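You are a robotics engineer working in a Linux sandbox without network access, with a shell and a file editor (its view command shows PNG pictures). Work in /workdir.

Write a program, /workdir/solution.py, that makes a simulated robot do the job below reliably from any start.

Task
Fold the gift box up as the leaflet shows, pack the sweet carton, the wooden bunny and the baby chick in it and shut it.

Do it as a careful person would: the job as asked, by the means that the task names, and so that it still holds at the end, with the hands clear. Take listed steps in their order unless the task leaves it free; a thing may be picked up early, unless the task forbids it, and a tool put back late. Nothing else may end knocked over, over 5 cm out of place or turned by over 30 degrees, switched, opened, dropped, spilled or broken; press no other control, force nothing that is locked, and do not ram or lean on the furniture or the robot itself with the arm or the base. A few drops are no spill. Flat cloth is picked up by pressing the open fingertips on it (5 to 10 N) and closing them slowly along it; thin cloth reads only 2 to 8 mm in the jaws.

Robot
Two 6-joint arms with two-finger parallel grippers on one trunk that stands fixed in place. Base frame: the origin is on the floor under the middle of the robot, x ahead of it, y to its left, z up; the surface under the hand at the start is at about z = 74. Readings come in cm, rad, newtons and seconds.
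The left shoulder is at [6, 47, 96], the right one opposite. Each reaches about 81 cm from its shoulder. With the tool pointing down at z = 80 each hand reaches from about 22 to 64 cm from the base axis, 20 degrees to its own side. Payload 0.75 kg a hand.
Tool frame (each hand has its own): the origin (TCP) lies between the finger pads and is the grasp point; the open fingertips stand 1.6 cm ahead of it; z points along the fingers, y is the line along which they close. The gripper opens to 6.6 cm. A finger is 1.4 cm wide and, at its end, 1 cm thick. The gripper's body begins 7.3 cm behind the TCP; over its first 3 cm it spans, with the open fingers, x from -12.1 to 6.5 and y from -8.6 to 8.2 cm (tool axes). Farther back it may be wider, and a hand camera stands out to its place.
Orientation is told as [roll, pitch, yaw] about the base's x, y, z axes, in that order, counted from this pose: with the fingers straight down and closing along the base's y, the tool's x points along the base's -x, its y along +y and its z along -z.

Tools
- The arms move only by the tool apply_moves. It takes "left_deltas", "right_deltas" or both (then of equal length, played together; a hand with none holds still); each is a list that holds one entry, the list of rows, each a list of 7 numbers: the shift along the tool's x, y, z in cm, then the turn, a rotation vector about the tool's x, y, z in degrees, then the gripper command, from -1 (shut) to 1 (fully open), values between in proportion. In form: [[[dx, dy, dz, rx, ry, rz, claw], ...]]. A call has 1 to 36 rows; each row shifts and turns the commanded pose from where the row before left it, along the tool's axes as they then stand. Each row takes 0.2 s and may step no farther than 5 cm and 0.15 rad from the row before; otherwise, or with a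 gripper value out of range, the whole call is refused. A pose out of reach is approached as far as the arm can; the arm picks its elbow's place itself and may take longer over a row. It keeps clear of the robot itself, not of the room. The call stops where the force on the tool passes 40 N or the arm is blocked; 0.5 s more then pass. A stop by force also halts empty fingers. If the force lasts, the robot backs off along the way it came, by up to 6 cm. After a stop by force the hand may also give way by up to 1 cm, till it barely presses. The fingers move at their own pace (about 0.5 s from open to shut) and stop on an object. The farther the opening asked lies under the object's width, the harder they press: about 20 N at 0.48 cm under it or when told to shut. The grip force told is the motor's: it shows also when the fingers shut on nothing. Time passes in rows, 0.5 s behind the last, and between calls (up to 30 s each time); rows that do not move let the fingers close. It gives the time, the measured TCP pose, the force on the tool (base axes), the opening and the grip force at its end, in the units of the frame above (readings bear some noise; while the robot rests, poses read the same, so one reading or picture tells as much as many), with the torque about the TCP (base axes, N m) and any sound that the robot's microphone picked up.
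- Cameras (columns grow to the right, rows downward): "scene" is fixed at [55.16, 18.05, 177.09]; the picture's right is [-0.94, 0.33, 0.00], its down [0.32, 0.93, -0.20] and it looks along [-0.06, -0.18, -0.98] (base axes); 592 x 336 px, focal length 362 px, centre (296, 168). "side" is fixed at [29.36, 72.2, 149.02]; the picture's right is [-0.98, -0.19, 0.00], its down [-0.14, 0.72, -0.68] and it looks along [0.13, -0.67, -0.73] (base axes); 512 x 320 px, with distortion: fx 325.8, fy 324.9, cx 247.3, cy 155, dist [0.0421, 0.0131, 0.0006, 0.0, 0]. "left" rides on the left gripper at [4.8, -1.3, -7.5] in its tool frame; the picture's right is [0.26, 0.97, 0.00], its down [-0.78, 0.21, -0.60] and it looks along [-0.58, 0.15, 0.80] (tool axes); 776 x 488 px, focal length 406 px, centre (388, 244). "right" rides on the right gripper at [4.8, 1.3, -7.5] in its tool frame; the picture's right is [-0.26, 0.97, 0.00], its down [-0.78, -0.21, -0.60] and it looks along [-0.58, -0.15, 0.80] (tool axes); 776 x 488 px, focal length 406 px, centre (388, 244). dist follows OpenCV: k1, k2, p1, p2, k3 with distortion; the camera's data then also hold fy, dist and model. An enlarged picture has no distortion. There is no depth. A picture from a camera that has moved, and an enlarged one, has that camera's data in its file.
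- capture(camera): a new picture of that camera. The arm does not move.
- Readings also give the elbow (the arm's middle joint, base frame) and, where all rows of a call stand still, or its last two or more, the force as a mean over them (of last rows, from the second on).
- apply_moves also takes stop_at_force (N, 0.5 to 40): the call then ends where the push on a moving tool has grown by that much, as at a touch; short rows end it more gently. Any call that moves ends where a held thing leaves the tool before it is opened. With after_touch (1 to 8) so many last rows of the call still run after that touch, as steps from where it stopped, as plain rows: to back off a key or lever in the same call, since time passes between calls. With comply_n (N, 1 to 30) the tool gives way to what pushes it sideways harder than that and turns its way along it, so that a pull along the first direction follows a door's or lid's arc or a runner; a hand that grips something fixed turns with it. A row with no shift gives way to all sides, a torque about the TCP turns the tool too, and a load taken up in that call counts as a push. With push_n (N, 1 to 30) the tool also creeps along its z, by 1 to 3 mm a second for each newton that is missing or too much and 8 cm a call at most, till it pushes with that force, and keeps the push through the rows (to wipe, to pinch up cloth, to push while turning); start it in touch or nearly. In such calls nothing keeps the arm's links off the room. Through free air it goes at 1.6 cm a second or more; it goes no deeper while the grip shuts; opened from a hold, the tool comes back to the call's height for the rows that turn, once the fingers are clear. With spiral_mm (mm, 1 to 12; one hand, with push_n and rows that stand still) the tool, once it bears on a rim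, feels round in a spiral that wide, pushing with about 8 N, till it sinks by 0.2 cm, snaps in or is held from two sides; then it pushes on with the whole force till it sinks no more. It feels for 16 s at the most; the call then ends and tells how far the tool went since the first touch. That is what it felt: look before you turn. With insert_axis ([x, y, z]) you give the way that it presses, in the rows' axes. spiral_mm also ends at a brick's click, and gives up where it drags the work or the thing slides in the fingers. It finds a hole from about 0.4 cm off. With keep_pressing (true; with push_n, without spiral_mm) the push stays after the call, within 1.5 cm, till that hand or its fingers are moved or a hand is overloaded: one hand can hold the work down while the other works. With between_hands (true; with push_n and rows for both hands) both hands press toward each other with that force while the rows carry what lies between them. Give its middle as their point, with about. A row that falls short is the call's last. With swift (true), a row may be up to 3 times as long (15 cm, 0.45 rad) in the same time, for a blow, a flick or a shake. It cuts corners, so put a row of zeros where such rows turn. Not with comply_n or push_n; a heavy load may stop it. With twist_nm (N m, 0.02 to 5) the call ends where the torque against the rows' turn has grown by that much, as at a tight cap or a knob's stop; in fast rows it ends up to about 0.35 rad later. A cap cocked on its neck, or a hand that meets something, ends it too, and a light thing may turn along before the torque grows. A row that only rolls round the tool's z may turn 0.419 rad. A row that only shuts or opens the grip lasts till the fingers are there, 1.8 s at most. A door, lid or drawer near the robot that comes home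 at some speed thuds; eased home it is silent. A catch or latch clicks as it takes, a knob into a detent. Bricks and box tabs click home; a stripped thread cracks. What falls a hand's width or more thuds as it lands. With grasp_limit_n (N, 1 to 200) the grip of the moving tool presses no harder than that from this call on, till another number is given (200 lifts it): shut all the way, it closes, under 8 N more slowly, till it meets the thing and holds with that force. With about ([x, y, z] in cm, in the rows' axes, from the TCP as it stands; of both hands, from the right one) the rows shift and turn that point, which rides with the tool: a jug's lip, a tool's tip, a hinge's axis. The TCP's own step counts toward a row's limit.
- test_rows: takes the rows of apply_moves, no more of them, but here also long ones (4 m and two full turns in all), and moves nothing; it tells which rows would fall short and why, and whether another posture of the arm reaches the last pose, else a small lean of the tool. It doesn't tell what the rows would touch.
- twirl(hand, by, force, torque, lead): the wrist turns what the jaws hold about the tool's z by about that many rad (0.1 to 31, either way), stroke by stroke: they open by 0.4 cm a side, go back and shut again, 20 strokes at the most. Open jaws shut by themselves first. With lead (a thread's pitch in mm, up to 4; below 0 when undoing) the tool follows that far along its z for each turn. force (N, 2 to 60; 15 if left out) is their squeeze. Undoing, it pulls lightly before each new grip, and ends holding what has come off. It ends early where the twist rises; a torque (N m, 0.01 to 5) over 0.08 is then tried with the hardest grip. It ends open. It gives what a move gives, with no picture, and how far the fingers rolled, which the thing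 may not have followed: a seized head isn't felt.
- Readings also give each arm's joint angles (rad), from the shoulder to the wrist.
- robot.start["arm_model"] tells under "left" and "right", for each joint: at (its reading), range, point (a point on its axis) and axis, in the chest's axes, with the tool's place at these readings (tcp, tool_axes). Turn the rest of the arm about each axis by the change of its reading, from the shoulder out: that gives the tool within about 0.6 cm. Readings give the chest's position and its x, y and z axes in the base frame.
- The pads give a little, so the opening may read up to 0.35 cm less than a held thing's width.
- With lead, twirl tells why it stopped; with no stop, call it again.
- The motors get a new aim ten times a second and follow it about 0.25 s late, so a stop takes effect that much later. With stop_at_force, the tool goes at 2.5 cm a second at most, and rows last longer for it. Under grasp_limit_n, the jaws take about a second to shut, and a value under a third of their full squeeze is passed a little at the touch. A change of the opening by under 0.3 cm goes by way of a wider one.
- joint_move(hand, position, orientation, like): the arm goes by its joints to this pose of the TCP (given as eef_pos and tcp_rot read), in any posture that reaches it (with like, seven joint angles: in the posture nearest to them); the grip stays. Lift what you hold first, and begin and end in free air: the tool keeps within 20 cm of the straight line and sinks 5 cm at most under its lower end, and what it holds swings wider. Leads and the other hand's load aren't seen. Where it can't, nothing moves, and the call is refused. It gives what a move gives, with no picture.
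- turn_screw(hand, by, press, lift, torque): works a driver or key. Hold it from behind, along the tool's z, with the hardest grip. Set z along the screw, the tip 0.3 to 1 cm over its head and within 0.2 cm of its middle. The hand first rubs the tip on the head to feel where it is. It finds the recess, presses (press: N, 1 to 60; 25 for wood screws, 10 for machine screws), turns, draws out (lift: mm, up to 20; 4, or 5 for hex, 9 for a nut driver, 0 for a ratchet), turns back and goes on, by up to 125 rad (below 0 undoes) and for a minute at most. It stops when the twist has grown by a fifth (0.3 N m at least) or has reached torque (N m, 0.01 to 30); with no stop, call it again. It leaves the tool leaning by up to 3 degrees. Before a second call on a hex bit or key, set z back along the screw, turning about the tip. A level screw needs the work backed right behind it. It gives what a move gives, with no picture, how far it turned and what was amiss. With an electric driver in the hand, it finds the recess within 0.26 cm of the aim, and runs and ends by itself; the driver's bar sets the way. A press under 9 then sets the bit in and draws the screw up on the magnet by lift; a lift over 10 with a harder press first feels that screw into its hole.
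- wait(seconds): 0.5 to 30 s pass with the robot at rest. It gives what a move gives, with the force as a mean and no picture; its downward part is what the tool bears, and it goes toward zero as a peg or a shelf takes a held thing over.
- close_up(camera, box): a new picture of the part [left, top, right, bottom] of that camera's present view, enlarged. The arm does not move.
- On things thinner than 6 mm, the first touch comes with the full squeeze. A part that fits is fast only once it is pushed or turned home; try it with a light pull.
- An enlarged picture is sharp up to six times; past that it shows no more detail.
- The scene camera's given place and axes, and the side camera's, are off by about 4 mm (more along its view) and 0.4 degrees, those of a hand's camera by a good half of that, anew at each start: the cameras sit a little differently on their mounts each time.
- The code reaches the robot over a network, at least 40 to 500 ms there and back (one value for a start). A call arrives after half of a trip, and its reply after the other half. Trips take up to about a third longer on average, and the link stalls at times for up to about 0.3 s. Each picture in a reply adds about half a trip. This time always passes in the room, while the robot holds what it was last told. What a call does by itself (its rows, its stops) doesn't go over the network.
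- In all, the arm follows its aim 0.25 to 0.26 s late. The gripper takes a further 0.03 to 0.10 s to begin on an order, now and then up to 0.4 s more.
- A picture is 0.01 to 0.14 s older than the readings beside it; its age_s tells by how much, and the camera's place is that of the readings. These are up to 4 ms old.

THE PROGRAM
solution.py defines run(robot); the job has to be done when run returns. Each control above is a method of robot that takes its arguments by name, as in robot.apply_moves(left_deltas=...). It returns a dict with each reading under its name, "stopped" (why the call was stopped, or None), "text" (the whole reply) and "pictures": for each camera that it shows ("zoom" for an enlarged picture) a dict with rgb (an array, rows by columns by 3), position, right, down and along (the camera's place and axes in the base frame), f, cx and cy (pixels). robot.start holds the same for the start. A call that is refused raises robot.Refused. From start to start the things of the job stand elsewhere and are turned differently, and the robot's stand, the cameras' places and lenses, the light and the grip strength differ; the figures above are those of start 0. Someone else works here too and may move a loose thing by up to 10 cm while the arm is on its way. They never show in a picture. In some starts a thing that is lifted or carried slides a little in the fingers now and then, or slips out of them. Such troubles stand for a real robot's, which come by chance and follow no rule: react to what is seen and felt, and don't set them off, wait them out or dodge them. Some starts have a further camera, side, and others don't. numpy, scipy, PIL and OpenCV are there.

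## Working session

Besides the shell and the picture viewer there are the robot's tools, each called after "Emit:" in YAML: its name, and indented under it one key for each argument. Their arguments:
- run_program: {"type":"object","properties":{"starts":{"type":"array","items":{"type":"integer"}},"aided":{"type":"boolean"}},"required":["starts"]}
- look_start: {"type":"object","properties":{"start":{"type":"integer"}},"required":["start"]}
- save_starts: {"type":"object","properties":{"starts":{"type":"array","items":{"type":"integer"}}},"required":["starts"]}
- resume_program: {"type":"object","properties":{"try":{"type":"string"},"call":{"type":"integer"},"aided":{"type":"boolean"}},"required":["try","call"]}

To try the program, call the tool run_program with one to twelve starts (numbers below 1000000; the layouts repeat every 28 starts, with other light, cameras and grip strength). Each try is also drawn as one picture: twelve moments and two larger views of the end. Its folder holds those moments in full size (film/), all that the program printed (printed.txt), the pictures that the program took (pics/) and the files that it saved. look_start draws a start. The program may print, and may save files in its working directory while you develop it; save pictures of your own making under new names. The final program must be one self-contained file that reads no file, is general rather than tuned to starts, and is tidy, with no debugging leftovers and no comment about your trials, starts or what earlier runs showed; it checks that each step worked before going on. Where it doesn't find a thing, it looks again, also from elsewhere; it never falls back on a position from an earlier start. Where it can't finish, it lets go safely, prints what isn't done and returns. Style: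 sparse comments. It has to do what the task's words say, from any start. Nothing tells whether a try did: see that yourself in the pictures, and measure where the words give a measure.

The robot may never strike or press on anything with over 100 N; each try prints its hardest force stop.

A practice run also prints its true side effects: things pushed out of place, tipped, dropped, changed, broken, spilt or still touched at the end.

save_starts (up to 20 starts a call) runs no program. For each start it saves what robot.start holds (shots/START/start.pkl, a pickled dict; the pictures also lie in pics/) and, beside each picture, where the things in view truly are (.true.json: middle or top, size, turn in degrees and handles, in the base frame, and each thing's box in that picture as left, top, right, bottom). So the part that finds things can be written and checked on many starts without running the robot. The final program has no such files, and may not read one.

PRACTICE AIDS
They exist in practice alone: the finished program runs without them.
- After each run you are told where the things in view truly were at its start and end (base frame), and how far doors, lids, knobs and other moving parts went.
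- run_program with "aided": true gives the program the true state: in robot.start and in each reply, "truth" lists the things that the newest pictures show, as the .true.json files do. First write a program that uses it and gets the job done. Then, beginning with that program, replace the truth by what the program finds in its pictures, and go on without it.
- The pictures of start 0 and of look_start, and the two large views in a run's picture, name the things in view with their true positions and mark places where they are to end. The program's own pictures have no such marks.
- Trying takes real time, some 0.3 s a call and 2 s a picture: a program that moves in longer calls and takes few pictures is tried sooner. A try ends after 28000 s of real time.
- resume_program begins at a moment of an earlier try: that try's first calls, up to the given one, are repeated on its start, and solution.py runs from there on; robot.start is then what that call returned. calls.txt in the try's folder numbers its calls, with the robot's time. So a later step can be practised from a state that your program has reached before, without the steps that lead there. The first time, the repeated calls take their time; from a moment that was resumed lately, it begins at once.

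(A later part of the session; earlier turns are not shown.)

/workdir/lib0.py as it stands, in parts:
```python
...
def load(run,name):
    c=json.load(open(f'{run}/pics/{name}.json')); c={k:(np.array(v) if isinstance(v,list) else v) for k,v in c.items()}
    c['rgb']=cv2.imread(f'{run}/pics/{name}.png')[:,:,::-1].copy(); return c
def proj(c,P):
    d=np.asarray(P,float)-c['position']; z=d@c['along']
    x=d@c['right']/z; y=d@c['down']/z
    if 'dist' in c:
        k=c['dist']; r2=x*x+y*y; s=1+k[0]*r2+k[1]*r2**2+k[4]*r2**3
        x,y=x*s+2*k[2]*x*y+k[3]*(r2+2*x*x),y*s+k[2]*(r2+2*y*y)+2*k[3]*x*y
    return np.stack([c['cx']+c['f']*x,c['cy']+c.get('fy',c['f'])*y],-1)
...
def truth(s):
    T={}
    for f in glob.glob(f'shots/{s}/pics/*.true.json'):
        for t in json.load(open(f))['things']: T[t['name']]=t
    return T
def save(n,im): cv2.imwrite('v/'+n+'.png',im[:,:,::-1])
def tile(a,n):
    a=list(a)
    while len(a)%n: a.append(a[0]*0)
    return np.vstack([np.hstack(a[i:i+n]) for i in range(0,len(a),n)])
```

```bash
cd /workdir && for f in dev.py fake.py why.py tune.py sheet.py lg lib0.py lay.py solution.py sol_a.py sol_b.py sol_side.py trk.py; do echo "#### $f"; cat $f; done; ls runs | tr '\n' ' '; nproc; free -g
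```

```text
#### dev.py
import pickle, numpy as np, time
np.set_printoptions(precision=2,suppress=True,linewidth=200)
class Spy:
    def __init__(s,robot,n=0):
        s.r=robot;s.start=robot.start;s.Refused=robot.Refused;s.n=n;s.log=[];s.truth={}
        s.take(robot.start)
    def take(s,r):
        for t in r.get('truth') or []: s.truth[t['name']]=t
    def __getattr__(s,k):
        if k.startswith('__'): raise AttributeError(k)
        def f(**a):
            s.n+=1
            r=getattr(s.r,k)(**a); s.take(r)
            s.log.append((s.n,k,a,{x:y for x,y in r.items() if x not in('pictures',)}))
            return r
        return f
def ckpt(M,name=''):
    rb=M.robot;M.robot=None;rp=M.reply;M.reply=None
    pickle.dump((M,rb.n),open(f'ck_{rb.n}.pkl','wb'));M.robot=rb;M.reply=rp
    print('CKPT',name,rb.n)
def restore(robot,path,cls=None):
    M,n=pickle.load(open('/workdir/runs/'+path,'rb'));M.robot=Spy(robot,n);M.reply=robot.start
    for a in M.arms.values():
        if not hasattr(a,'push'): a.push=np.zeros(3)
        if not hasattr(a,'lessons'):
            a.lessons=0;a.sent=a.fk(a.q+a.lead-a.slack(a.q,a.push)[1]);a.q_goal=a.q.copy()
    for a in M.arms.values(): a.measure()
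    if not hasattr(M,'things') or M.things.shape[1]==3: M.things=np.zeros((0,4),np.float32)
    if not hasattr(M,'holding'): M.holding={}
    if not hasattr(M,'clicks'): M.clicks=0
    if cls: M.__class__=cls
    return M
import builtins
def log(*a,**k):
    with open('log.txt','a') as f: print(*a,file=f,**k)
def ang(M,*names):
    T=M.robot.truth
    key=lambda n:'gift box '+{'front':'front wall','back':'back wall','tuck':'tuck flap'}.get(n,n.replace('outer','outer wall').replace('inner','inner wall').replace('top','wall top').replace('wing','lid wing'))
    return ' '.join(f"{n[-5:]}={T[key(n)]['now']:.1f}" if key(n) in T else f'{n}=?' for n in names)
def boxs(M):
    t=M.robot.truth.get('gift box');return t and f"box{t['centre']} {t['yaw']+90:.0f} t{t['tilt']}"
def wrap(f):
    def run(robot):
        import traceback
        H={}
        try: f(robot,H)
        except Exception: print(traceback.format_exc()[-900:])
        finally:
            if 'M' in H: ckpt(H['M'],'end'); pickle.dump(H['M'].robot.log,open('calls.pkl','wb')); pickle.dump(H['M'].robot.__dict__.get('moves'),open('moves.pkl','wb'))
    return run

def upright(R,h):
    """the one of the two half turns about z that is nearer to the arm's natural roll"""
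    nat=np.array([-.64,.77 if h=='left' else -.77,0])
    return R if R[:,0]@nat-R[2,0]*0>0 else R@np.diag([-1,-1,1])
class Ex:
    def __init__(s,M): s.M=M
    def P(s,x,y,z): return s.M.box.point([x,y,z-.1])
    def A(s,al,x):
        from m_core import unit
        z=unit(s.M.box.vector(al));x=s.M.box.vector(x);x=unit(x-z*(z@x));return np.column_stack([x,np.cross(z,x),z])
    def st(s,tag,*n,h='lr'):
        M=s.M;o=[]
        for k,a in M.arms.items():
            if k[0] in h:o+=[k[0].upper(),M.box.local(a.pose[0])+[0,0,.1],a.force.round(0)]
        log(M.robot.n,tag,*o,ang(M,*n),boxs(M),(M.reply.get('stopped') or '')[:90])

def tkey(n): return 'gift box '+{'front':'front wall','back':'back wall','tuck':'tuck flap'}.get(n,n.replace('outer','outer wall').replace('inner','inner wall').replace('top','wall top').replace('wing','lid wing'))
def true_box(M):
    from m_box import Box,NAMES
    T=M.robot.truth;b=T['gift box'];yaw=b['yaw']+90
    return Box([*b['centre'][:2],yaw]+[T[tkey(n)]['now'] if tkey(n) in T else M.box[n] for n in NAMES[1:]])
def short(M):
    """only what changed"""
    T=M.robot.truth;b=T.get('gift box',{});last=M.robot.__dict__.setdefault('last',{});out=[]
    from m_box import NAMES
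    for n in NAMES[1:]:
        if tkey(n) in T:
            v=T[tkey(n)]['now']
            if abs(v-last.get(n,0))>1.5: last[n]=v;out.append(''.join(w[0] for w in n.split()).upper()+('' if ' ' in n else n[1])+f'{v:.0f}')
    if b:
        v=np.r_[b['centre'],b['yaw']+90,b['tilt']]
        if np.abs((v-last.get('box',0))/[.25,.25,.25,1.5,1.5]).max()>1: last['box']=v;out.append('box(%.1f %.1f %.1f %.0f t%.0f)'%tuple(v))
    return ' '.join(out)

def keep(M,views,tag=''):
    """a record for offline vision work"""
    import copy,cv2
    T=M.robot.truth
    rec=dict(tag=tag,state=true_box(M).state,arms=copy.deepcopy(M.arms),truth=copy.deepcopy(T),
        views={k:dict(png=cv2.imencode('.png',v.rgb)[1],f=v.f,cx=v.centre[0],cy=v.centre[1],pose=(v.p,v.R)) for k,v in views.items() if v})
    pickle.dump(rec,open(f'look_{M.robot.n:04d}.pkl','wb'))

def true_items(M):
    T=M.robot.truth;items={}
    for n,k,d in(('sweet carton','carton',0),('wooden bunny','bunny',90),('baby chick','chick',90)):
        if n in T:
            t=T[n];a=np.radians(t['yaw']+d);b=np.array([np.cos(a),np.sin(a),0])*1.1*(k=='bunny');items[k]=(np.array([*t['centre'][:2],t['foot_top_z'][0]])-b,t['yaw']+d,b)
    return items,np.zeros((0,4),np.float32)
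#### fake.py
"""offline dry run of solution.py: ideal robot, checks reach / row limits"""
import sys,pickle,os,importlib.util,numpy as np
sys.path.insert(0,'/workdir');os.makedirs('/tmp/fk',exist_ok=True);os.chdir('/tmp/fk');open('log.txt','w')
import m_task,dev,m_motion,m_plan
from m_task import *
def call(self,name,**a):
    self.robot.n+=1;self.reply={'stopped':None,'text':''}
    for k,v in a.items():
        if k.endswith('_deltas'):
            r=np.array(v[0]);assert np.linalg.norm(r[:,:3],axis=1).max()<5 and np.radians(np.linalg.norm(r[:,3:6],axis=1).max())<.15,r
    T[0]+=a.get('seconds',.7)+.2*max([len(v[0]) for k,v in a.items() if k.endswith('_deltas')]+[0])
    return self.reply
import why
T=[0];op=Motion.play
def play(self,plans,**a):
    op(self,plans,**a)
    for h,s in plans.items():
        arm=self.arms[h];arm.q=arm.q_goal.copy();o=self.arms[OTHER[h]]
        oc=arm_cloud(o,*o.goal,o.grip)
        c=min(clearance(arm,*arm.fk(q),round(g,1),oc,arm.chain(q)[2][2]) for q,g,_ in s);Q=np.array([q for q,_,_ in s])
        print(self.robot.n,h[0],len(s),'clr %.1f'%c,'q4 %.2f..%.2f'%(Q[:,4].min(),Q[:,4].max()),'dq %.2f'%np.abs(np.diff(Q,axis=0)).max(initial=0),arm.q.round(1),self.box.local(arm.goal[0]).round(1))
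Motion.call=call;Motion.play=play
def look(self,**g): self.items={'carton':(np.array([54.2,-16.2,74.4]),-12,0*X),'bunny':(np.array([52.9,-24.3,74.4]),-12,0*X),'chick':(np.array([50.8,-32,74.4]),78,0*X)};self.box=self.box.folded({k.replace('_',' '):v for k,v in g.items()})
m_task.true_box=lambda M:M.box
Folder.look=look;m_task.log=m_plan.log=m_motion.log=print
for n in('shot','picture','st','zoom'): setattr(Folder,n,lambda *a,**k:None)
class R: start={};Refused=Exception
spec=importlib.util.spec_from_file_location('s','/workdir/solution.py');m=importlib.util.module_from_spec(spec);spec.loader.exec_module(m);m.run(R());print('time',T)
#### why.py
"""patch Planner.choose so that it prints what limits the room"""
import m_task,os
from m_task import *
oc=Planner.choose
def who(self,arm,p,R,grip,box,touched):
    e=arm.posture(p,R)[2];c=box_cloud(box,touched)
    cs={n:clearance(arm,p,R,grip,c[SPOT_PANEL==i],e) for i,n in enumerate(NAMES)}
    cs['env']=clearance(arm,p,R,grip,self.things,e)-.001
    w=min(cs,key=cs.get);return '%.1f%s'%(cs[w],w.replace('left ','l').replace('right ','r').replace(' ','')) if cs[w]<1.1 else ''
def es(arm,q,miss,*_):
    if miss>.02: return ' X%.1f'%miss
    lim=np.minimum(q-arm.limits[:,0],arm.limits[:,1]-q)
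    return (' L%d'%lim.argmin() if lim.min()<.27 else '')+(' q2=%.2f'%q[2] if q[2]<.5 else '')+(' S%.2f'%q[4] if abs(q[4])<.27 else '')
def explain(self,h,stages,held):
    arm=self.arms[h];other=self.arms[OTHER[h]];o=[];rest=(*other.goal,other.grip);head=''
    if held:
        rest,borne=held[0][:3],held[1];head='H'+es(other,*other.posture(*rest[:2]))
    for pt,box,touched in filter(None,stages):
        if not pt: o.append('h:'+(who(self,other,*rest,box,borne) if held else ''));continue
        p,R,grip=pt[:3]
        q,miss,e=arm.posture(p,R)
        c=clearance(arm,p,R,grip,arm_cloud(other,*rest),e);w=who(self,arm,p,R,grip,box,touched)
        hw=who(self,other,*rest,box,borne) if held else ''
        o.append(w+es(arm,q,miss)+(' %.1farm'%c if c<1.1 and c<clearance(arm,p,R,grip,self.things,e) else '')+(' H:'+hw if hw else ''))
    print('      ',head,'|'.join(o))
def choose(self,h,work,hold=None,**k):
    a,b,r=oc(self,h,work,hold,tries=int(os.environ.get('TRIES',250)))
    if r<1: explain(self,h,work.plan(*a),hold and hold.plan(*b))
    return a,b,r
Planner.choose=choose
#### tune.py
"""offline: capture the Options of an op at given box places and optimise over several seeds"""
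import sys,os;sys.path.insert(0,'/workdir');os.chdir('/tmp/fk')
from m_task import *
import why,m_plan
m_plan.log=print
class R0: start={};Refused=Exception
class Got(Exception): pass
def setup(x,y,yaw,folds):
    M=restore(R0(),'007_start5/ck_28.pkl',Folder);M.box=flat_box(x,y,yaw).folded(folds)
    for a in M.arms.values(): a.offset*=0
    return M
def grab(M,f):
    def prep(h,work,hold=None,force=0): raise Got(h,work,hold)
    M.prepare=prep
    try: f(M)
    except Got as e: return e.args
def cma(M,h,work,hold,seed,gens=16,pop=32,pen=.02,rs=0,k=1):
    n=len(work.spread);spread=np.r_[work.spread,hold.spread if hold else []]*k;cl={}
    R=lambda o:np.array(list(M.rooms(h,work.plan(*o[:n]),hold and hold.plan(*o[n:]),cl)))
    rng=np.random.default_rng(rs);m=np.zeros(len(seed));s=np.ones(len(seed));best=(-1e9,)
    for g in range(gens):
        T=m+s*rng.normal(size=(pop,len(seed)))*(spread>0)
        v=np.array([-(np.maximum(1.3-R(seed+t*spread),0)**2).sum()-pen*t@t for t in T])
        j=np.argsort(-v)[:7]
        if v[j[0]]>best[0]: best=(v[j[0]],seed+T[j[0]]*spread)
        s=.7*s+.3*np.sqrt(((T[j]-m)**2).mean(0));m=T[j].mean(0)
    o=best[1];print('%.1f room %.1f'%(best[0],R(o).min()),o.round(1).tolist(),end='');why.explain(M,h,work.plan(*o[:n]),hold and hold.plan(*o[n:]))
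def tune(place,folds,f,seeds=None,**k):
    M=setup(*place,folds);h,work,hold=grab(M,f);print(place)
    for sd in seeds or [np.r_[a,b] for a in work.seeds for b in (hold.seeds if hold else [[]])]: cma(M,h,work,hold,np.array(sd,float),**k)
UP={'back':88,'lid':5};UP2={**UP,'front':88};EARS={**UP2,**{f'{h} {w} ear':88 for h in HANDS for w in('front','back')}}
#### sheet.py
import glob,cv2,numpy as np,sys
# sheet.py run pattern first [n] [cols] [w]
d=glob.glob(f'/workdir/runs/{sys.argv[1]}*')[0];pats=sys.argv[2].split(',');first=int(sys.argv[3])
n=int(sys.argv[4]) if len(sys.argv)>4 else 6;c=int(sys.argv[5]) if len(sys.argv)>5 else 3;w=int(sys.argv[6]) if len(sys.argv)>6 else 500
f=sorted(glob.glob(d+'/pics/*.png'),key=lambda x:int(x.split('/')[-1].split('_')[0]))
f=[x for x in f if any(p in x.split('/')[-1] for p in pats)]
sel=f[first:][:n];print([x.split('/')[-1][:-4] for x in sel],len(f))
im=[cv2.resize(cv2.imread(x),(w,w*5//8),interpolation=cv2.INTER_AREA) for x in sel]
while len(im)%c: im.append(im[-1]*0)
cv2.imwrite('/workdir/v/a.png',np.vstack([np.hstack(im[i:i+c]) for i in range(0,len(im),c)]))
#### lg
#!/bin/bash
d=$(ls -d /workdir/runs/* | tail -1); n=$(basename $d | cut -c1-3)
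for r in /workdir/runs/${n}_*; do echo $r; cat $r/log.txt | cut -c1-${1:-220}; done; date +%T
#### lib0.py
import numpy as np, json
from scipy.spatial.transform import Rotation as Rot
R0=np.diag([-1.,1,-1])
def rot_of(rpy): return Rot.from_euler('xyz',rpy).as_matrix()@R0
import cv2, pickle, glob
def load(run,name):
    c=json.load(open(f'{run}/pics/{name}.json')); c={k:(np.array(v) if isinstance(v,list) else v) for k,v in c.items()}
    c['rgb']=cv2.imread(f'{run}/pics/{name}.png')[:,:,::-1].copy(); return c
def proj(c,P):
    d=np.asarray(P,float)-c['position']; z=d@c['along']
    x=d@c['right']/z; y=d@c['down']/z
    if 'dist' in c:
        k=c['dist']; r2=x*x+y*y; s=1+k[0]*r2+k[1]*r2**2+k[4]*r2**3
        x,y=x*s+2*k[2]*x*y+k[3]*(r2+2*x*x),y*s+k[2]*(r2+2*y*y)+2*k[3]*x*y
    return np.stack([c['cx']+c['f']*x,c['cy']+c.get('fy',c['f'])*y],-1)
def rect(c,o,yaw,xr,yr,ppc,z=74.2):
    xs=np.arange(xr[1],xr[0],-1/ppc); ys=np.arange(yr[1],yr[0],-1/ppc)
    X,Y=np.meshgrid(xs,ys,indexing='ij'); cs,sn=np.cos(yaw),np.sin(yaw)
    P=np.stack([o[0]+cs*X-sn*Y,o[1]+sn*X+cs*Y,X*0+z],-1)
    uv=(proj(c,P)-.5).astype(np.float32)
    return cv2.remap(c['rgb'],uv[...,0],uv[...,1],cv2.INTER_CUBIC)
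def truth(s):
    T={}
    for f in glob.glob(f'shots/{s}/pics/*.true.json'):
        for t in json.load(open(f))['things']: T[t['name']]=t
    return T
def save(n,im): cv2.imwrite('v/'+n+'.png',im[:,:,::-1])
def tile(a,n):
    a=list(a)
    while len(a)%n: a.append(a[0]*0)
    return np.vstack([np.hstack(a[i:i+n]) for i in range(0,len(a),n)])
#### lay.py
from lib0 import *
import pickle
ims=[]
for s in range(28):
    S=pickle.load(open(f'shots/{s}/start.pkl','rb'));c={k:(np.array(v) if isinstance(v,list) else v) for k,v in S['pictures']['scene'].items()}
    im=rect(c,(0,0),0,(10,78),(-48,48),2.6).copy();T=truth(s)
    b=T['gift box'];t=T.get('gift tray')
    for x in(17,33): cv2.line(im,(0,int((78-x)*2.6)),(250,int((78-x)*2.6)),(0,255,255),1)
    cv2.line(im,(125,0),(125,200),(0,255,255),1)
    cv2.putText(im,str(s),(2,14),0,.5,(255,255,0),2);ims.append(im)
    print(s,b['centre'][:2],b['yaw']+90,t and (t['centre'][:2],t['yaw']),'side' in S['pictures'],np.round(c['position']))
save('a',tile(ims,6))
#### solution.py
import sys; sys.path.insert(0,'/workdir')
from m_task import *
@wrap
def run(robot,H):
    M=H['M']=restore(robot,'058_start5/ck_323.pkl',Folder)
    M.look();M.st('start')
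    M.carry('left',38,3,10);M.park('left');M.look();M.st('look')
    for n in SIZES:
        M.pack(n);M.look();M.st('look')
    M.park('right');M.look();log({k:(M.box.local(v[0]+v[2]),v[1]) for k,v in M.items.items()});ckpt(M)
#### sol_a.py
import sys; sys.path.insert(0,'/workdir')
from m_task import *
@wrap
def run(robot,H):
    M=H['M']=restore(robot,'007_start5/ck_28.pkl',Folder)
    M.look()
    M.hold('right', [(3, 0, -25, 25, 30)], (0.7, 2, 8, 8, 20), 20, boxes=[M.box.folded({"back": 45, "lid": 11})])
    for _ in range(3):
        M.box=flat_box(*M.box.state[:3])
        M.lift_back('left');M.look(back=20)
        if M.box['back']>14: break
    M.unhold('right');ckpt(M)
    assert M.box['back']>14
    M.bend_back('left',143);M.look(back=86);ckpt(M)
    assert M.box['back']>70
    M.unhold('right');M.park('right');M.carry('left',39.5,10,0);M.look();ckpt(M);M.hold_flap('right',14)
    M.fold_front('left',147);M.look(front=88);ckpt(M)
    assert M.box['front']>70
    M.fold_ear('left','back',148);M.look(left_back_ear=88)
    M.fold_ear('left','front',152);M.look(left_front_ear=90);ckpt(M)
    M.unhold('right');M.hold_flap('left',12)
    M.fold_ear('right','back',148);M.look(right_back_ear=88)
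    M.fold_ear('right','front',152);M.look(right_front_ear=90)
    M.unhold('left');M.park('left');M.park('right');M.look();M.shot('side','scene')
#### sol_b.py
import sys; sys.path.insert(0,'/workdir')
from m_task import *
@wrap
def run(robot,H):
    M=H['M']=restore(robot,'030_start5/ck_70.pkl',Folder)
    M.look();M.holding={}
    M.lift_front('left');M.look(front=50);M.unhold('right');ckpt(M)
    assert M.box['front']>30
    M.bend_front('left',147);M.look(front=88);M.unhold('right');ckpt(M)
    assert M.box['front']>70
    M.fold_ear('left','back',148);M.look(left_back_ear=88)
    M.fold_ear('left','front',152);M.look(left_front_ear=90);M.unhold('right');M.park('right');ckpt(M)
    M.fold_ear('right','back',148);M.look(right_back_ear=88)
    M.fold_ear('right','front',152);M.look(right_front_ear=90)
    M.unhold('left');M.park('left');M.park('right');M.look();ckpt(M);M.shot('side','scene')
    M.fold_side('right');M.look();M.unhold('left');M.park('left');M.park('right');M.look();M.shot('side','scene')
#### sol_side.py
import sys; sys.path.insert(0,'/workdir')
from m_task import *
@wrap
def run(robot,H):
    M=H['M']=restore(robot,'049_start5/ck_212.pkl',Folder)
    M.look();M.st('start')
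    for h in HANDS[::-1]:
        for i in range(3):
            if M.box[h+' top']+M.box[h+' inner']>15: break
            M.lift_side(h);M.look(**{h+'_inner':20});M.st('look')
        for i in range(2):
            M.roll_side(h);M.look(**{h+'_inner':90,h+'_top':90,h+'_outer':90});M.st('look')
            if M.box[h+' top']+M.box[h+' inner']>170: break
        else: return
        M.click_side(h)
        M.unhold(OTHER[h]);M.park('left');M.park('right');M.look();M.st('end');ckpt(M)
#### trk.py
import pickle,sys
from m_cal import *
np.set_printoptions(precision=1,suppress=True,linewidth=200)
def grav(arm,q):
    p,R,P,Ax=arm.chain(q)
    ms=[(1,(P[1]+P[2])/2,.8),(2,(P[2]+P[3])/2,.35),(3,(P[3]+P[4])/2,.4),(4,(P[4]+P[5])/2,.15),(5,p-R[:,2]*11-R[:,0]*1.5,.55)]
    return np.array([sum(np.cross(c-P[j],[0,0,-9.81*m])@Ax[j] for k,c,m in ms if k>=j)/100 for j in range(6)])
M,n=pickle.load(open('runs/007_start5/ck_28.pkl','rb'))
C=pickle.load(open('runs/009_start5/calls.pkl','rb'))
for h in HANDS:
    a=M.arms[h];p,R=a.sent;p=p-TIP*R[:,2];q=a.q.copy();D=[]
    for n,k,arg,r in C:
        if k!='apply_moves' or h+'_deltas' not in arg: continue
        Q=[q]
        for row in arg[h+'_deltas'][0]:
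            p=p+R@np.array(row[:3]);R=R@rot(np.radians(row[3:6]));q=a.ik(p+TIP*R[:,2],R,q)[0];Q.append(q)
        a.read(r);Q=np.array(Q)
        if a.raw[0][2]<77 or abs(q[4])<.35: continue
        D.append((a.q-q,Q,grav(a,q),a.force))
    E=np.array([d[0] for d in D])*1000
    print(h,len(D))
    for j in range(6):
        def play(Q,w):
            x=Q[0]
            for v in Q: x=np.clip(x,v-w,v+w)
            return (x-Q[-1])/w
        s=np.array([play(d[1][:,j],LAG[j]) for d in D]);g=np.array([d[2][j] for d in D]);v=np.array([d[1][-1,j]-d[1][-2,j] for d in D])
        out=[]
        for F in ([s,s*0+1],[s,s*0+1,g],[s,s*0+1,g,s*abs(g)],[s,s*0+1,g,v*100]):
            A=np.array(F).T;c=np.linalg.lstsq(A,E[:,j],rcond=None)[0];out+=[c,round(np.std(A@c-E[:,j]),1),'|']
        print(j,*out)
    if h=='right':
        for d in D[:14]: print(d[0]*1000,(d[1][-1]-d[1][-2])*1000,d[2])
003_start10 004_start0 005_start0 006_start5 007_start3 007_start5 008_start5 009_start5 010_start5 011_start5 012_start5 013_start5 014_start5 015_start5 016_start5 017_start5 018_start5 019_start5 020_start5 021_start5 022_start5 023_start5 024_start5 025_start5 026_start5 027_start5 028_start5 029_start5 030_start5 031_start5 032_start5 033_start5 034_start5 035_start5 036_start5 037_start5 038_start5 039_start5 040_start5 041_start5 042_start5 043_start5 044_start5 045_start5 046_start5 047_start5 048_start5 049_start5 050_start5 051_start5 052_start5 053_start5 054_start5 055_start17 055_start3 055_start5 056_start5 057_start5 058_start5 059_start5 060_start5 061_start5 062_start5 2
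               total        used        free      shared  buff/cache   available
Mem:               3           0           2           0           1           3
Swap:              0           0           0
```

```bash
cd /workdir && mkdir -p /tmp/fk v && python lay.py
```

```text
0 [36.9, 21.0] -6.0 ([50.5, -17.6], -46.0) True [ 55.  18. 177.]
1 [32.3, 12.7] -12.0 ([39.1, -25.0], -67.0) True [  4.  16. 210.]
2 [28.3, 2.4] -25.0 ([34.7, -30.3], -64.0) True [ 11. -27. 169.]
3 [32.3, 2.9] -15.0 None True [ 46.   2. 176.]
4 [36.9, 14.2] -1.0 None True [ 31.  33. 176.]
5 [34.9, 8.1] 3.0 ([52.5, -24.0], -12.0) True [ 53.  22. 207.]
6 [26.1, 3.2] -4.0 None True [-10. -38. 207.]
7 [37.9, 15.8] -8.0 ([48.5, -30.1], 90.0) True [ 35.  25. 176.]
8 [25.9, 2.6] -20.0 ([42.1, -23.9], 135.0) True [ -1. -12. 169.]
9 [35.7, 10.9] -17.0 None True [ 50.   2. 213.]
10 [30.8, 11.4] 31.0 ([39.4, -29.1], -10.0) True [ -2.  -1. 210.]
11 [31.2, 9.9] -9.0 ([33.9, -26.4], -173.0) True [ 17. -28. 172.]
12 [38.0, 19.7] 5.0 None True [ 12.  33. 205.]
13 [33.5, 16.0] 14.0 None True [ 62.  10. 213.]
14 [28.5, 5.3] -22.0 ([44.5, -24.5], 20.0) True [  4.  -3. 170.]
15 [30.1, 15.3] 16.0 None True [ 17.  -4. 170.]
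16 [33.9, 8.1] -23.0 None True [ 54.  22. 210.]
17 [32.6, 5.6] 20.0 None True [ 11. -25. 172.]
18 [25.2, 8.6] -27.0 ([35.4, -24.8], -73.0) True [  8. -20. 168.]
19 [33.7, 10.3] 22.0 ([47.7, -23.1], -167.0) True [  4.  11. 207.]
20 [25.9, 13.3] -10.0 ([39.9, -19.5], 93.0) True [ -5. -19. 203.]
21 [33.1, 17.9] -10.0 ([43.0, -15.3], -123.0) True [ 10.  49. 206.]
22 [38.1, 10.8] 7.0 ([40.9, -30.1], -16.0) True [ 25.  27. 174.]
23 [37.1, 17.2] 8.0 None True [ 23.  26. 173.]
24 [36.8, 11.9] -24.0 ([50.2, -21.0], -98.0) True [ 24.  14. 176.]
25 [35.7, 19.3] 24.0 ([39.7, -26.6], 113.0) True [ 51.  21. 178.]
26 [33.0, 20.3] -11.0 ([45.8, -15.6], 95.0) True [ 28.  32. 171.]
27 [24.3, 15.5] 9.0 ([51.6, -28.3], 114.0) True [ 14.   6. 179.]
```

View /workdir/v/a.png

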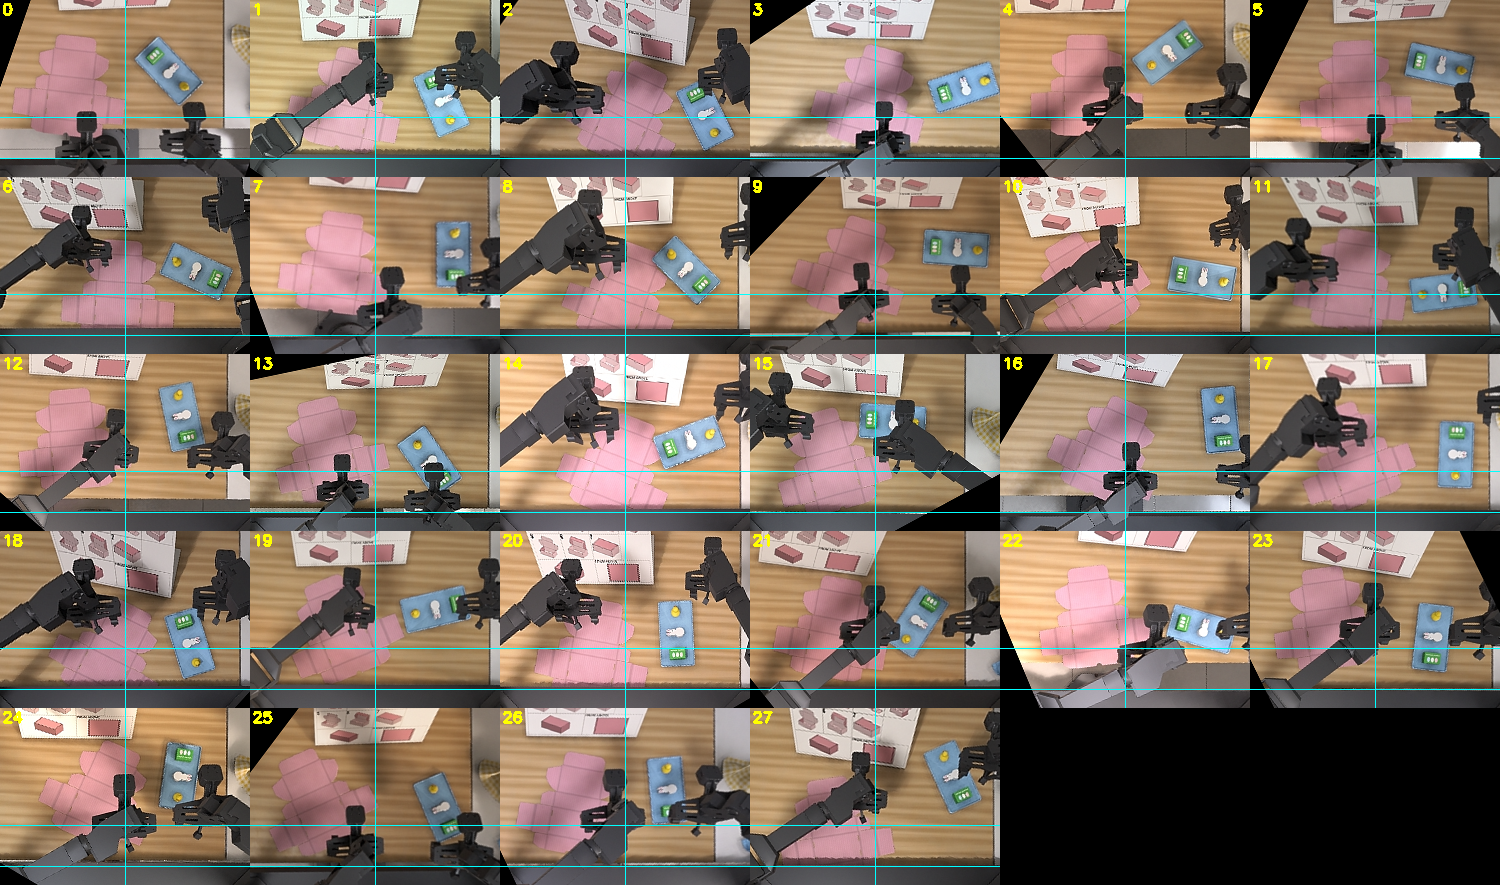

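```bash
cd /workdir && for r in 055_start17 055_start3 056_start5 058_start5 060_start5; do echo; echo "## $r"; cut -c1-130 runs/$r/log.txt | grep -v -e chose -e route | head -70; done
```

```text
## 055_start17

## 055_start3

## 056_start5


219 entry 0.9 -20.1 2.33 e 0.1 -0.3 0.1 f -1 -2 -2 RBE91 RT14 RI27  RO86 RT62 RI58  
221 (90, 150) 0.9 -8.2 3.62 e 0.1 -0.0 0.3 f -2 -4 2 RO88 RT80 RI65    
223 (90, 172) 0.9 -8.7 3.60 e 0.1 0.0 0.2 f -1 -3 2 RFE90 RT88 RI79  
225 pinch 0.8 -9.1 3.68 e -0.0 -0.3 0.1 f 3 5 -4 RT72 RI108     g 0.58
227 slide 0.5 -9.1 2.07 e -0.4 -0.2 -0.6 f 3 0 7 RT87 RI94     g 0.67
229 off -1.5 -9.0 7.43 e -0.0 -0.2 -0.0 f 2 6 -2      g 2.48

238 press 0.0 -9.1 6.73 e 0.0 -0.2 -0.0 f 2 0 28 RT89 RI91  heard: click, click
239 off 0.2 -9.0 9.84 e 0.2 -0.2 0.1 f 1 0 -2   

249 hold -5.0 -2.1 3.85 e 0.3 0.1 0.1 f -0 -1 12 box(42.0 8.8 74.1 -8 t0)  
252 down 0.4 23.7 0.24 e -0.0 -0.1 0.2 f -4 3 9   
253 met 0.4 22.1 0.24 e -0.0 -0.4 0.0 f 0 6 1   
254 caught 0.4 22.1 0.23 e 0.0 0.0 -0.0 f -2 7 2   
256 62 0.4 18.9 5.09 e 0.0 0.1 0.1 f -1 4 1 LT18 LI44  
258 off 0.2 24.5 2.45 e -0.2 -0.1 -0.1 f -0 -1 2 LT5 LI23  

265 entry 0.1 19.0 2.89 e 0.1 0.1 0.1 f 0 1 -3 LO4 LT11 LI34  LFE90 LBE90 LO90 LT18 LI101  
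267 (90, 150) -0.1 7.9 3.45 e -0.0 -0.3 0.2 f -2 2 2 LI129    
269 (90, 172) -0.2 8.4 3.42 e -0.2 -0.4 0.0 f -1 1 -0 LT30 LI133  
271 pinch -0.2 8.8 3.38 e -0.1 -0.0 -0.2 f 3 -4 -7 LT52 LI127     g 0.58
273 slide -0.5 8.8 2.22 e -0.4 0.0 -0.5 f 2 -3 4 LT54 LI125     g 0.68
275 off -1.8 8.8 7.66 e -0.1 -0.0 -0.1 f 2 -2 -2 LBE84 LO60 LT28 LI76     g 2.48

283 entry -0.0 13.2 6.46 e -0.3 0.1 -0.2 f -0 -0 1 LFE88 LBE82 LO51 LI73  LBE128 LO77 LT30 LI84  
285 (90, 150) 1.4 7.5 5.61 e 1.1 -0.8 2.3 f -9 12 23 LO81 LT-2 LI114 box(42.5 8.5 74.1 -9 t0)    
287 (90, 172) 1.6 7.5 5.70 e 1.2 -1.4 2.3 f -5 6 19 LI112  
289 pinch 1.7 8.0 5.94 e 1.3 -1.0 2.3 f 3 -1 10 LBE121 LO78 LT8 LI105     g 3.91
291 slide 1.7 7.9 5.87 e 1.3 -1.1 3.2 f -8 7 34 LBE124     g 3.87
293 off -1.6 8.8 7.68 e -0.1 -0.0 -0.1 f 3 -3 -2 LBE89 LO66 LT10 LI89     g 2.5
299 look   

## 058_start5


288 stop 0.5 9.7 6.92 e 0.1 0.2 -0.0 f -2 3 2 LFE90 LBE90 LO90 LT51 LI12     g 2.98
290 110 0.7 8.9 6.13 e 0.3 0.1 0.2 f -2 3 4 LT85 LI17     g 2.98
292 135 0.7 8.2 5.41 e 0.2 -0.2 0.4 f -1 4 4 LT92 LI29     g 2.63
294 155 0.5 8.0 4.39 e 0.1 -0.4 0.2 f -2 2 3 LT94 LI49     g 2.2
296 170 0.5 8.4 3.76 e 0.0 -0.4 0.1 f -2 2 2 LT89 LI74     g 1.5
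299 pinch 0.4 8.6 3.80 e -0.0 -0.2 -0.1 f 3 -4 -5 LT77 LI95     g 0.93
301 pinch 0.3 8.8 3.92 e -0.1 -0.0 -0.4 f 3 -3 -8 LT71 LI109     g 0.59
303 slide 0.3 8.8 2.50 e -0.1 0.0 -0.2 f 2 -2 6 LT90 LI91  heard: click, click   g 0.73
305 off -1.6 8.8 7.50 e -0.1 -0.0 -0.2 f 2 -3 -2      g 2.51

314 press -0.1 9.0 6.57 e -0.1 0.2 -0.2 f 4 -2 23   
315 off -0.1 9.0 9.71 e -0.0 0.2 -0.0 f 0 0 -2   
323 end   

## 060_start5


330 pinched 6.3 4.8 17.53 e -0.0 -0.2 -0.0 f -4 2 1 Fr90 Ba84 Li4 RT88 RI91  
331 carried 1.2 0.3 20.41 e -0.2 0.0 -0.1 f 4 -1 -2 box(38.1 3.3 77.0 10 t1)  
332 off -0.4 5.8 21.45 e -0.0 0.0 -0.1 f 4 -2 -2 box(38.1 3.4 74.1 10 t0)  

344 grasp 12.2 -22.3 0.71 e -0.2 -0.2 -0.2 f 0 -1 2 RBE90 RO90   g 3.96
348 above 0.8 -3.8 9.26 e 0.0 -0.1 0.0 f -2 -4 -0    g 3.96
350 down 0.8 -3.8 0.71 e 0.0 -0.1 -0.0 f -2 -4 5   
352 off 0.8 -3.6 9.32 e 0.0 0.1 0.1 f 0 -0 -2 LFE90  

361 grasp 8.0 -29.8 0.67 e -0.3 -0.2 -0.3 f 0 0 4    g 3.31
367 above -0.2 1.5 9.35 e 0.1 0.0 0.1 f 4 7 -3    g 3.31
369 down -0.3 0.1 0.78 e 0.0 0.1 0.0 f -0 1 1   
371 off -0.2 -0.0 9.43 e 0.1 0.0 0.2 f 0 1 -2 box(38.1 2.6 74.1 11 t0)  

379 grasp 5.5 -36.5 0.79 e -0.3 -0.1 -0.3 f -1 -1 1    g 3.27
383 above 0.9 4.7 9.60 e 0.1 0.1 0.0 f -2 -3 1    g 3.27
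385 down 0.6 4.8 1.07 e -0.2 0.1 0.0 f -4 -6 3   
387 off 0.9 4.9 9.67 e 0.0 0.2 0.1 f -0 1 -3 box(37.9 3.3 74.1 9 t0)  
392 look   {'carton': (array([ 1.54, -5.61,  0.1 ]), 15.0), 'bunny': (array([ 1.32, -0.61,  0.1 ]), 14.0), 'chick': (array([ 1.93,

401 hold 6.3 -4.9 18.66 e 0.1 0.1 0.1 f -4 -3 4   
406 over 3.9 4.9 11.55 e 0.0 0.1 -0.0 f -2 4 1 LW150  
407 held 3.9 4.7 11.59 e 0.1 -0.0 0.0 f -1 1 2   
410 off 2.5 10.4 11.59 e 0.0 0.0 0.0 f -1 0 -1 LW90  

420 hold 6.3 4.9 18.57 e 0.0 -0.1 0.0 f -1 1 2   
424 over 3.9 -4.9 11.46 e 0.3 -0.1 -0.1 f -2 -4 1 RW165 box(37.9 3.4 74.1 7 t0)  
425 held 4.0 -4.8 11.58 e 0.3 0.1 -0.0 f -2 -3 0   
428 off 2.7 -10.5 11.64 e 0.2 0.0 0.0 f -3 -1 2   

439 hold 6.9 2.6 4.16 e 0.0 -0.1 0.1 f -4 2 1 RW99  
441 pinched 6.3 -5.8 19.49 e 0.2 0.0 0.1 f -2 -2 -0 Tu2  
443 over 1.7 -5.7 15.98 e -0.0 0.1 0.2 f -3 -1 2 Li12 Tu96  
447 off 2.1 -11.5 19.35 e 0.1 -0.1 0.1 f 4 2 -2 Li3 Tu56  

456 0 7.2 0.2 19.33 e 0.1 0.0 0.2 f 6 5 -0   
459 1 3.9 -0.0 17.82 e 0.4 -0.1 0.3 f 5 5 0 Li17 Tu66  
462 2 0.4 0.3 14.36 e 0.1 0.1 0.5 f 3 4 2 Li39 Tu92 box(37.8 3.7 74.1 6 t0)  
465 3 -0.9 0.4 11.45 e -0.1 0.3 0.5 f 0 0 4 Li48 Tu108  
468 4 -1.4 0.4 9.53 e -0.0 0.3 0.5 f -0 1 4 Li63 Tu111  
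471 5 -1.8 0.5 7.92 e 0.0 0.3 0.6 f -0 0 5 Li80 Tu113  
474 6 -4.9 0.1 8.04 e 0.4 -0.0 0.1 f 3 3 -2 Tu95 box(36.1 3.3 74.1 12 t0)  
477 7 -4.6 0.5 7.70 e 0.8 0.4 1.6 f -1 -4 13   
479 pressed -5.3 0.0 5.92 e 0.2 -0.1 -0.1 f 1 1 6 Li97 box(35.8 2.9 74.1 12 t0)  
480 off -5.2 0.1 11.27 e 0.3 -0.1 0.2 f -0 0 -2 Li94  
488 end   cut: runs/055_start17/log.txt: No such file or directory
cut: runs/055_start3/log.txt: No such file or directory
```

```bash
cd /workdir && df -h . | tail -1 && du -sh runs && python - <<'E'
from lib0 import *
names=set()
for s in range(28):
    T=truth(s);names|=set(T)
    for k,t in T.items():
        if 'leaf' in k or 'sheet' in k or 'instr' in k: print(s,k,{a:b for a,b in t.items() if a not in('name','box')})
print(names)
E
ls runs/060_start5 | head -40
```

```text
/dev/vda        252G  3.4G   78G   5% /
1.1G	runs
{'gift box inside', 'gift box left inner wall', 'gift box left back ear', 'sweet carton', 'baby chick', 'gift box left front ear', 'gift box left wall top', 'gift box right inner wall', 'gift box right front ear', 'gift box lid', 'checked napkin', 'gift box right lid wing', 'gift box front wall', 'gift box left lid wing', 'gift box left outer wall', 'gift tray', 'wooden bunny', 'gift box', 'gift box right back ear', 'gift box tuck flap', 'gift box back wall', 'gift box right outer wall', 'gift box right wall top'}
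calls.pkl
calls.txt
ck_398.pkl
ck_436.pkl
ck_452.pkl
ck_488.pkl
film.png
log.txt
look_0328.pkl
look_0338.pkl
look_0357.pkl
look_0376.pkl
look_0392.pkl
look_0398.pkl
look_0418.pkl
look_0436.pkl
look_0452.pkl
look_0488.pkl
moves.pkl
printed.txt
solution.py
```

View /workdir/shots/2/pics/000_side.png

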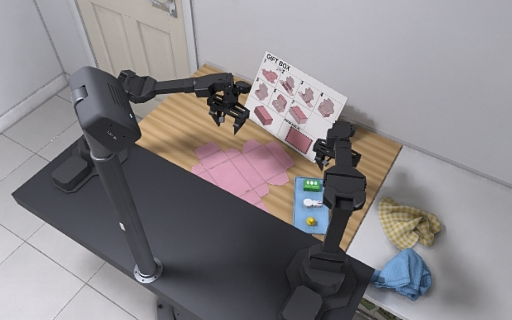

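```bash
cd /workdir && python - <<'E'
from lib0 import *
from scipy.optimize import least_squares
def corners(c):
    rgb=cv2.GaussianBlur(c['rgb'].astype(np.float32),(0,0),.7);r,g,b=np.moveaxis(rgb,2,0)
    return rgb
ims=[]
for s in (1,9):
    S=pickle.load(open(f'shots/{s}/start.pkl','rb'))
    for k in('scene','side'):
        ims.append(cv2.resize(S['pictures'][k]['rgb'][:320,:512],None,fx=1.5,fy=1.5,interpolation=cv2.INTER_CUBIC))
save('a',tile(ims,2))
E
```

```text
(no output)
```

View /workdir/v/a.png

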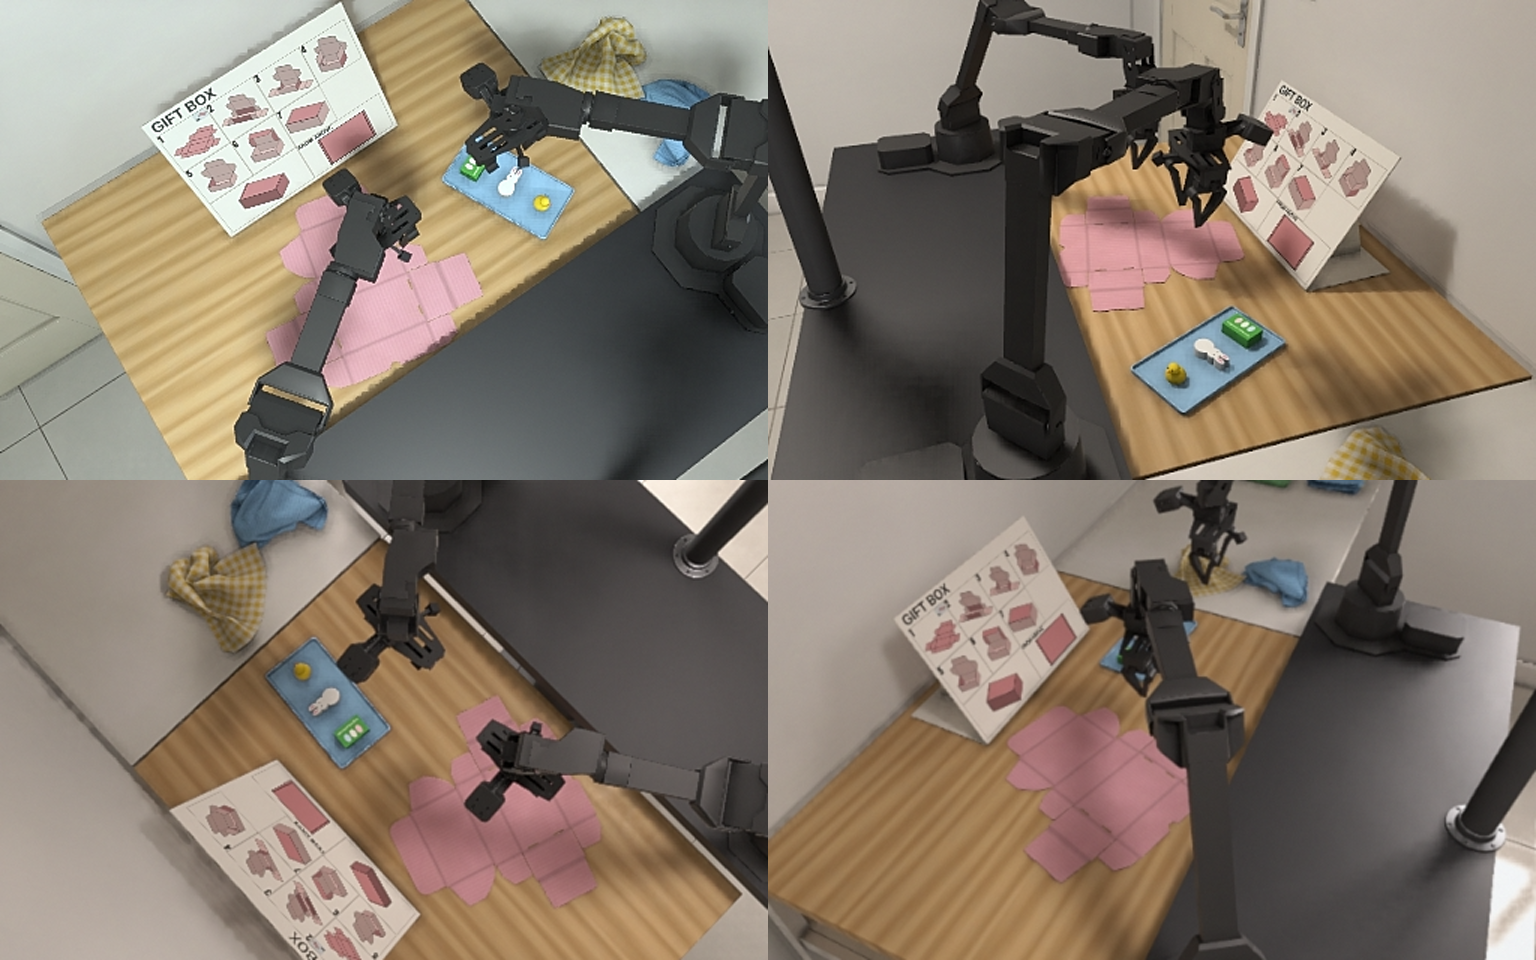

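```bash
cd /workdir && python - <<'E'
from lib0 import *
from scipy.optimize import least_squares
S=pickle.load(open(f'shots/1/start.pkl','rb'))
C={n:{k:(np.array(v) if isinstance(v,list) else v) for k,v in S['pictures'][n].items()} for n in('scene','side')}
for a,b in(((141,123),(514,80)),((343,2),(633,155)),((396,124),(540,289))):
    f=least_squares(lambda P:np.r_[proj(C['scene'],P)-np.array(a)/1.5,proj(C['side'],P)-np.array(b)/1.5],[60,0,80]);print(f.x.round(1),f.fun.round(1))
f=least_squares(lambda P:proj(C['scene'],[*P,74.5])-np.array((232,236))/1.5,[60,0]);print(f.x)
E
```

```text
[ 77.3  28.  101.2] [ 0.3  1.1  1.4 -0.7]
[ 78.1 -13.7 101.4] [-0.1 -0.5 -0.4  0.2]
[ 64.1 -13.8  74.9] [-0.  -0.1 -0.1  0. ]
[62.54115131 27.64914396]
```

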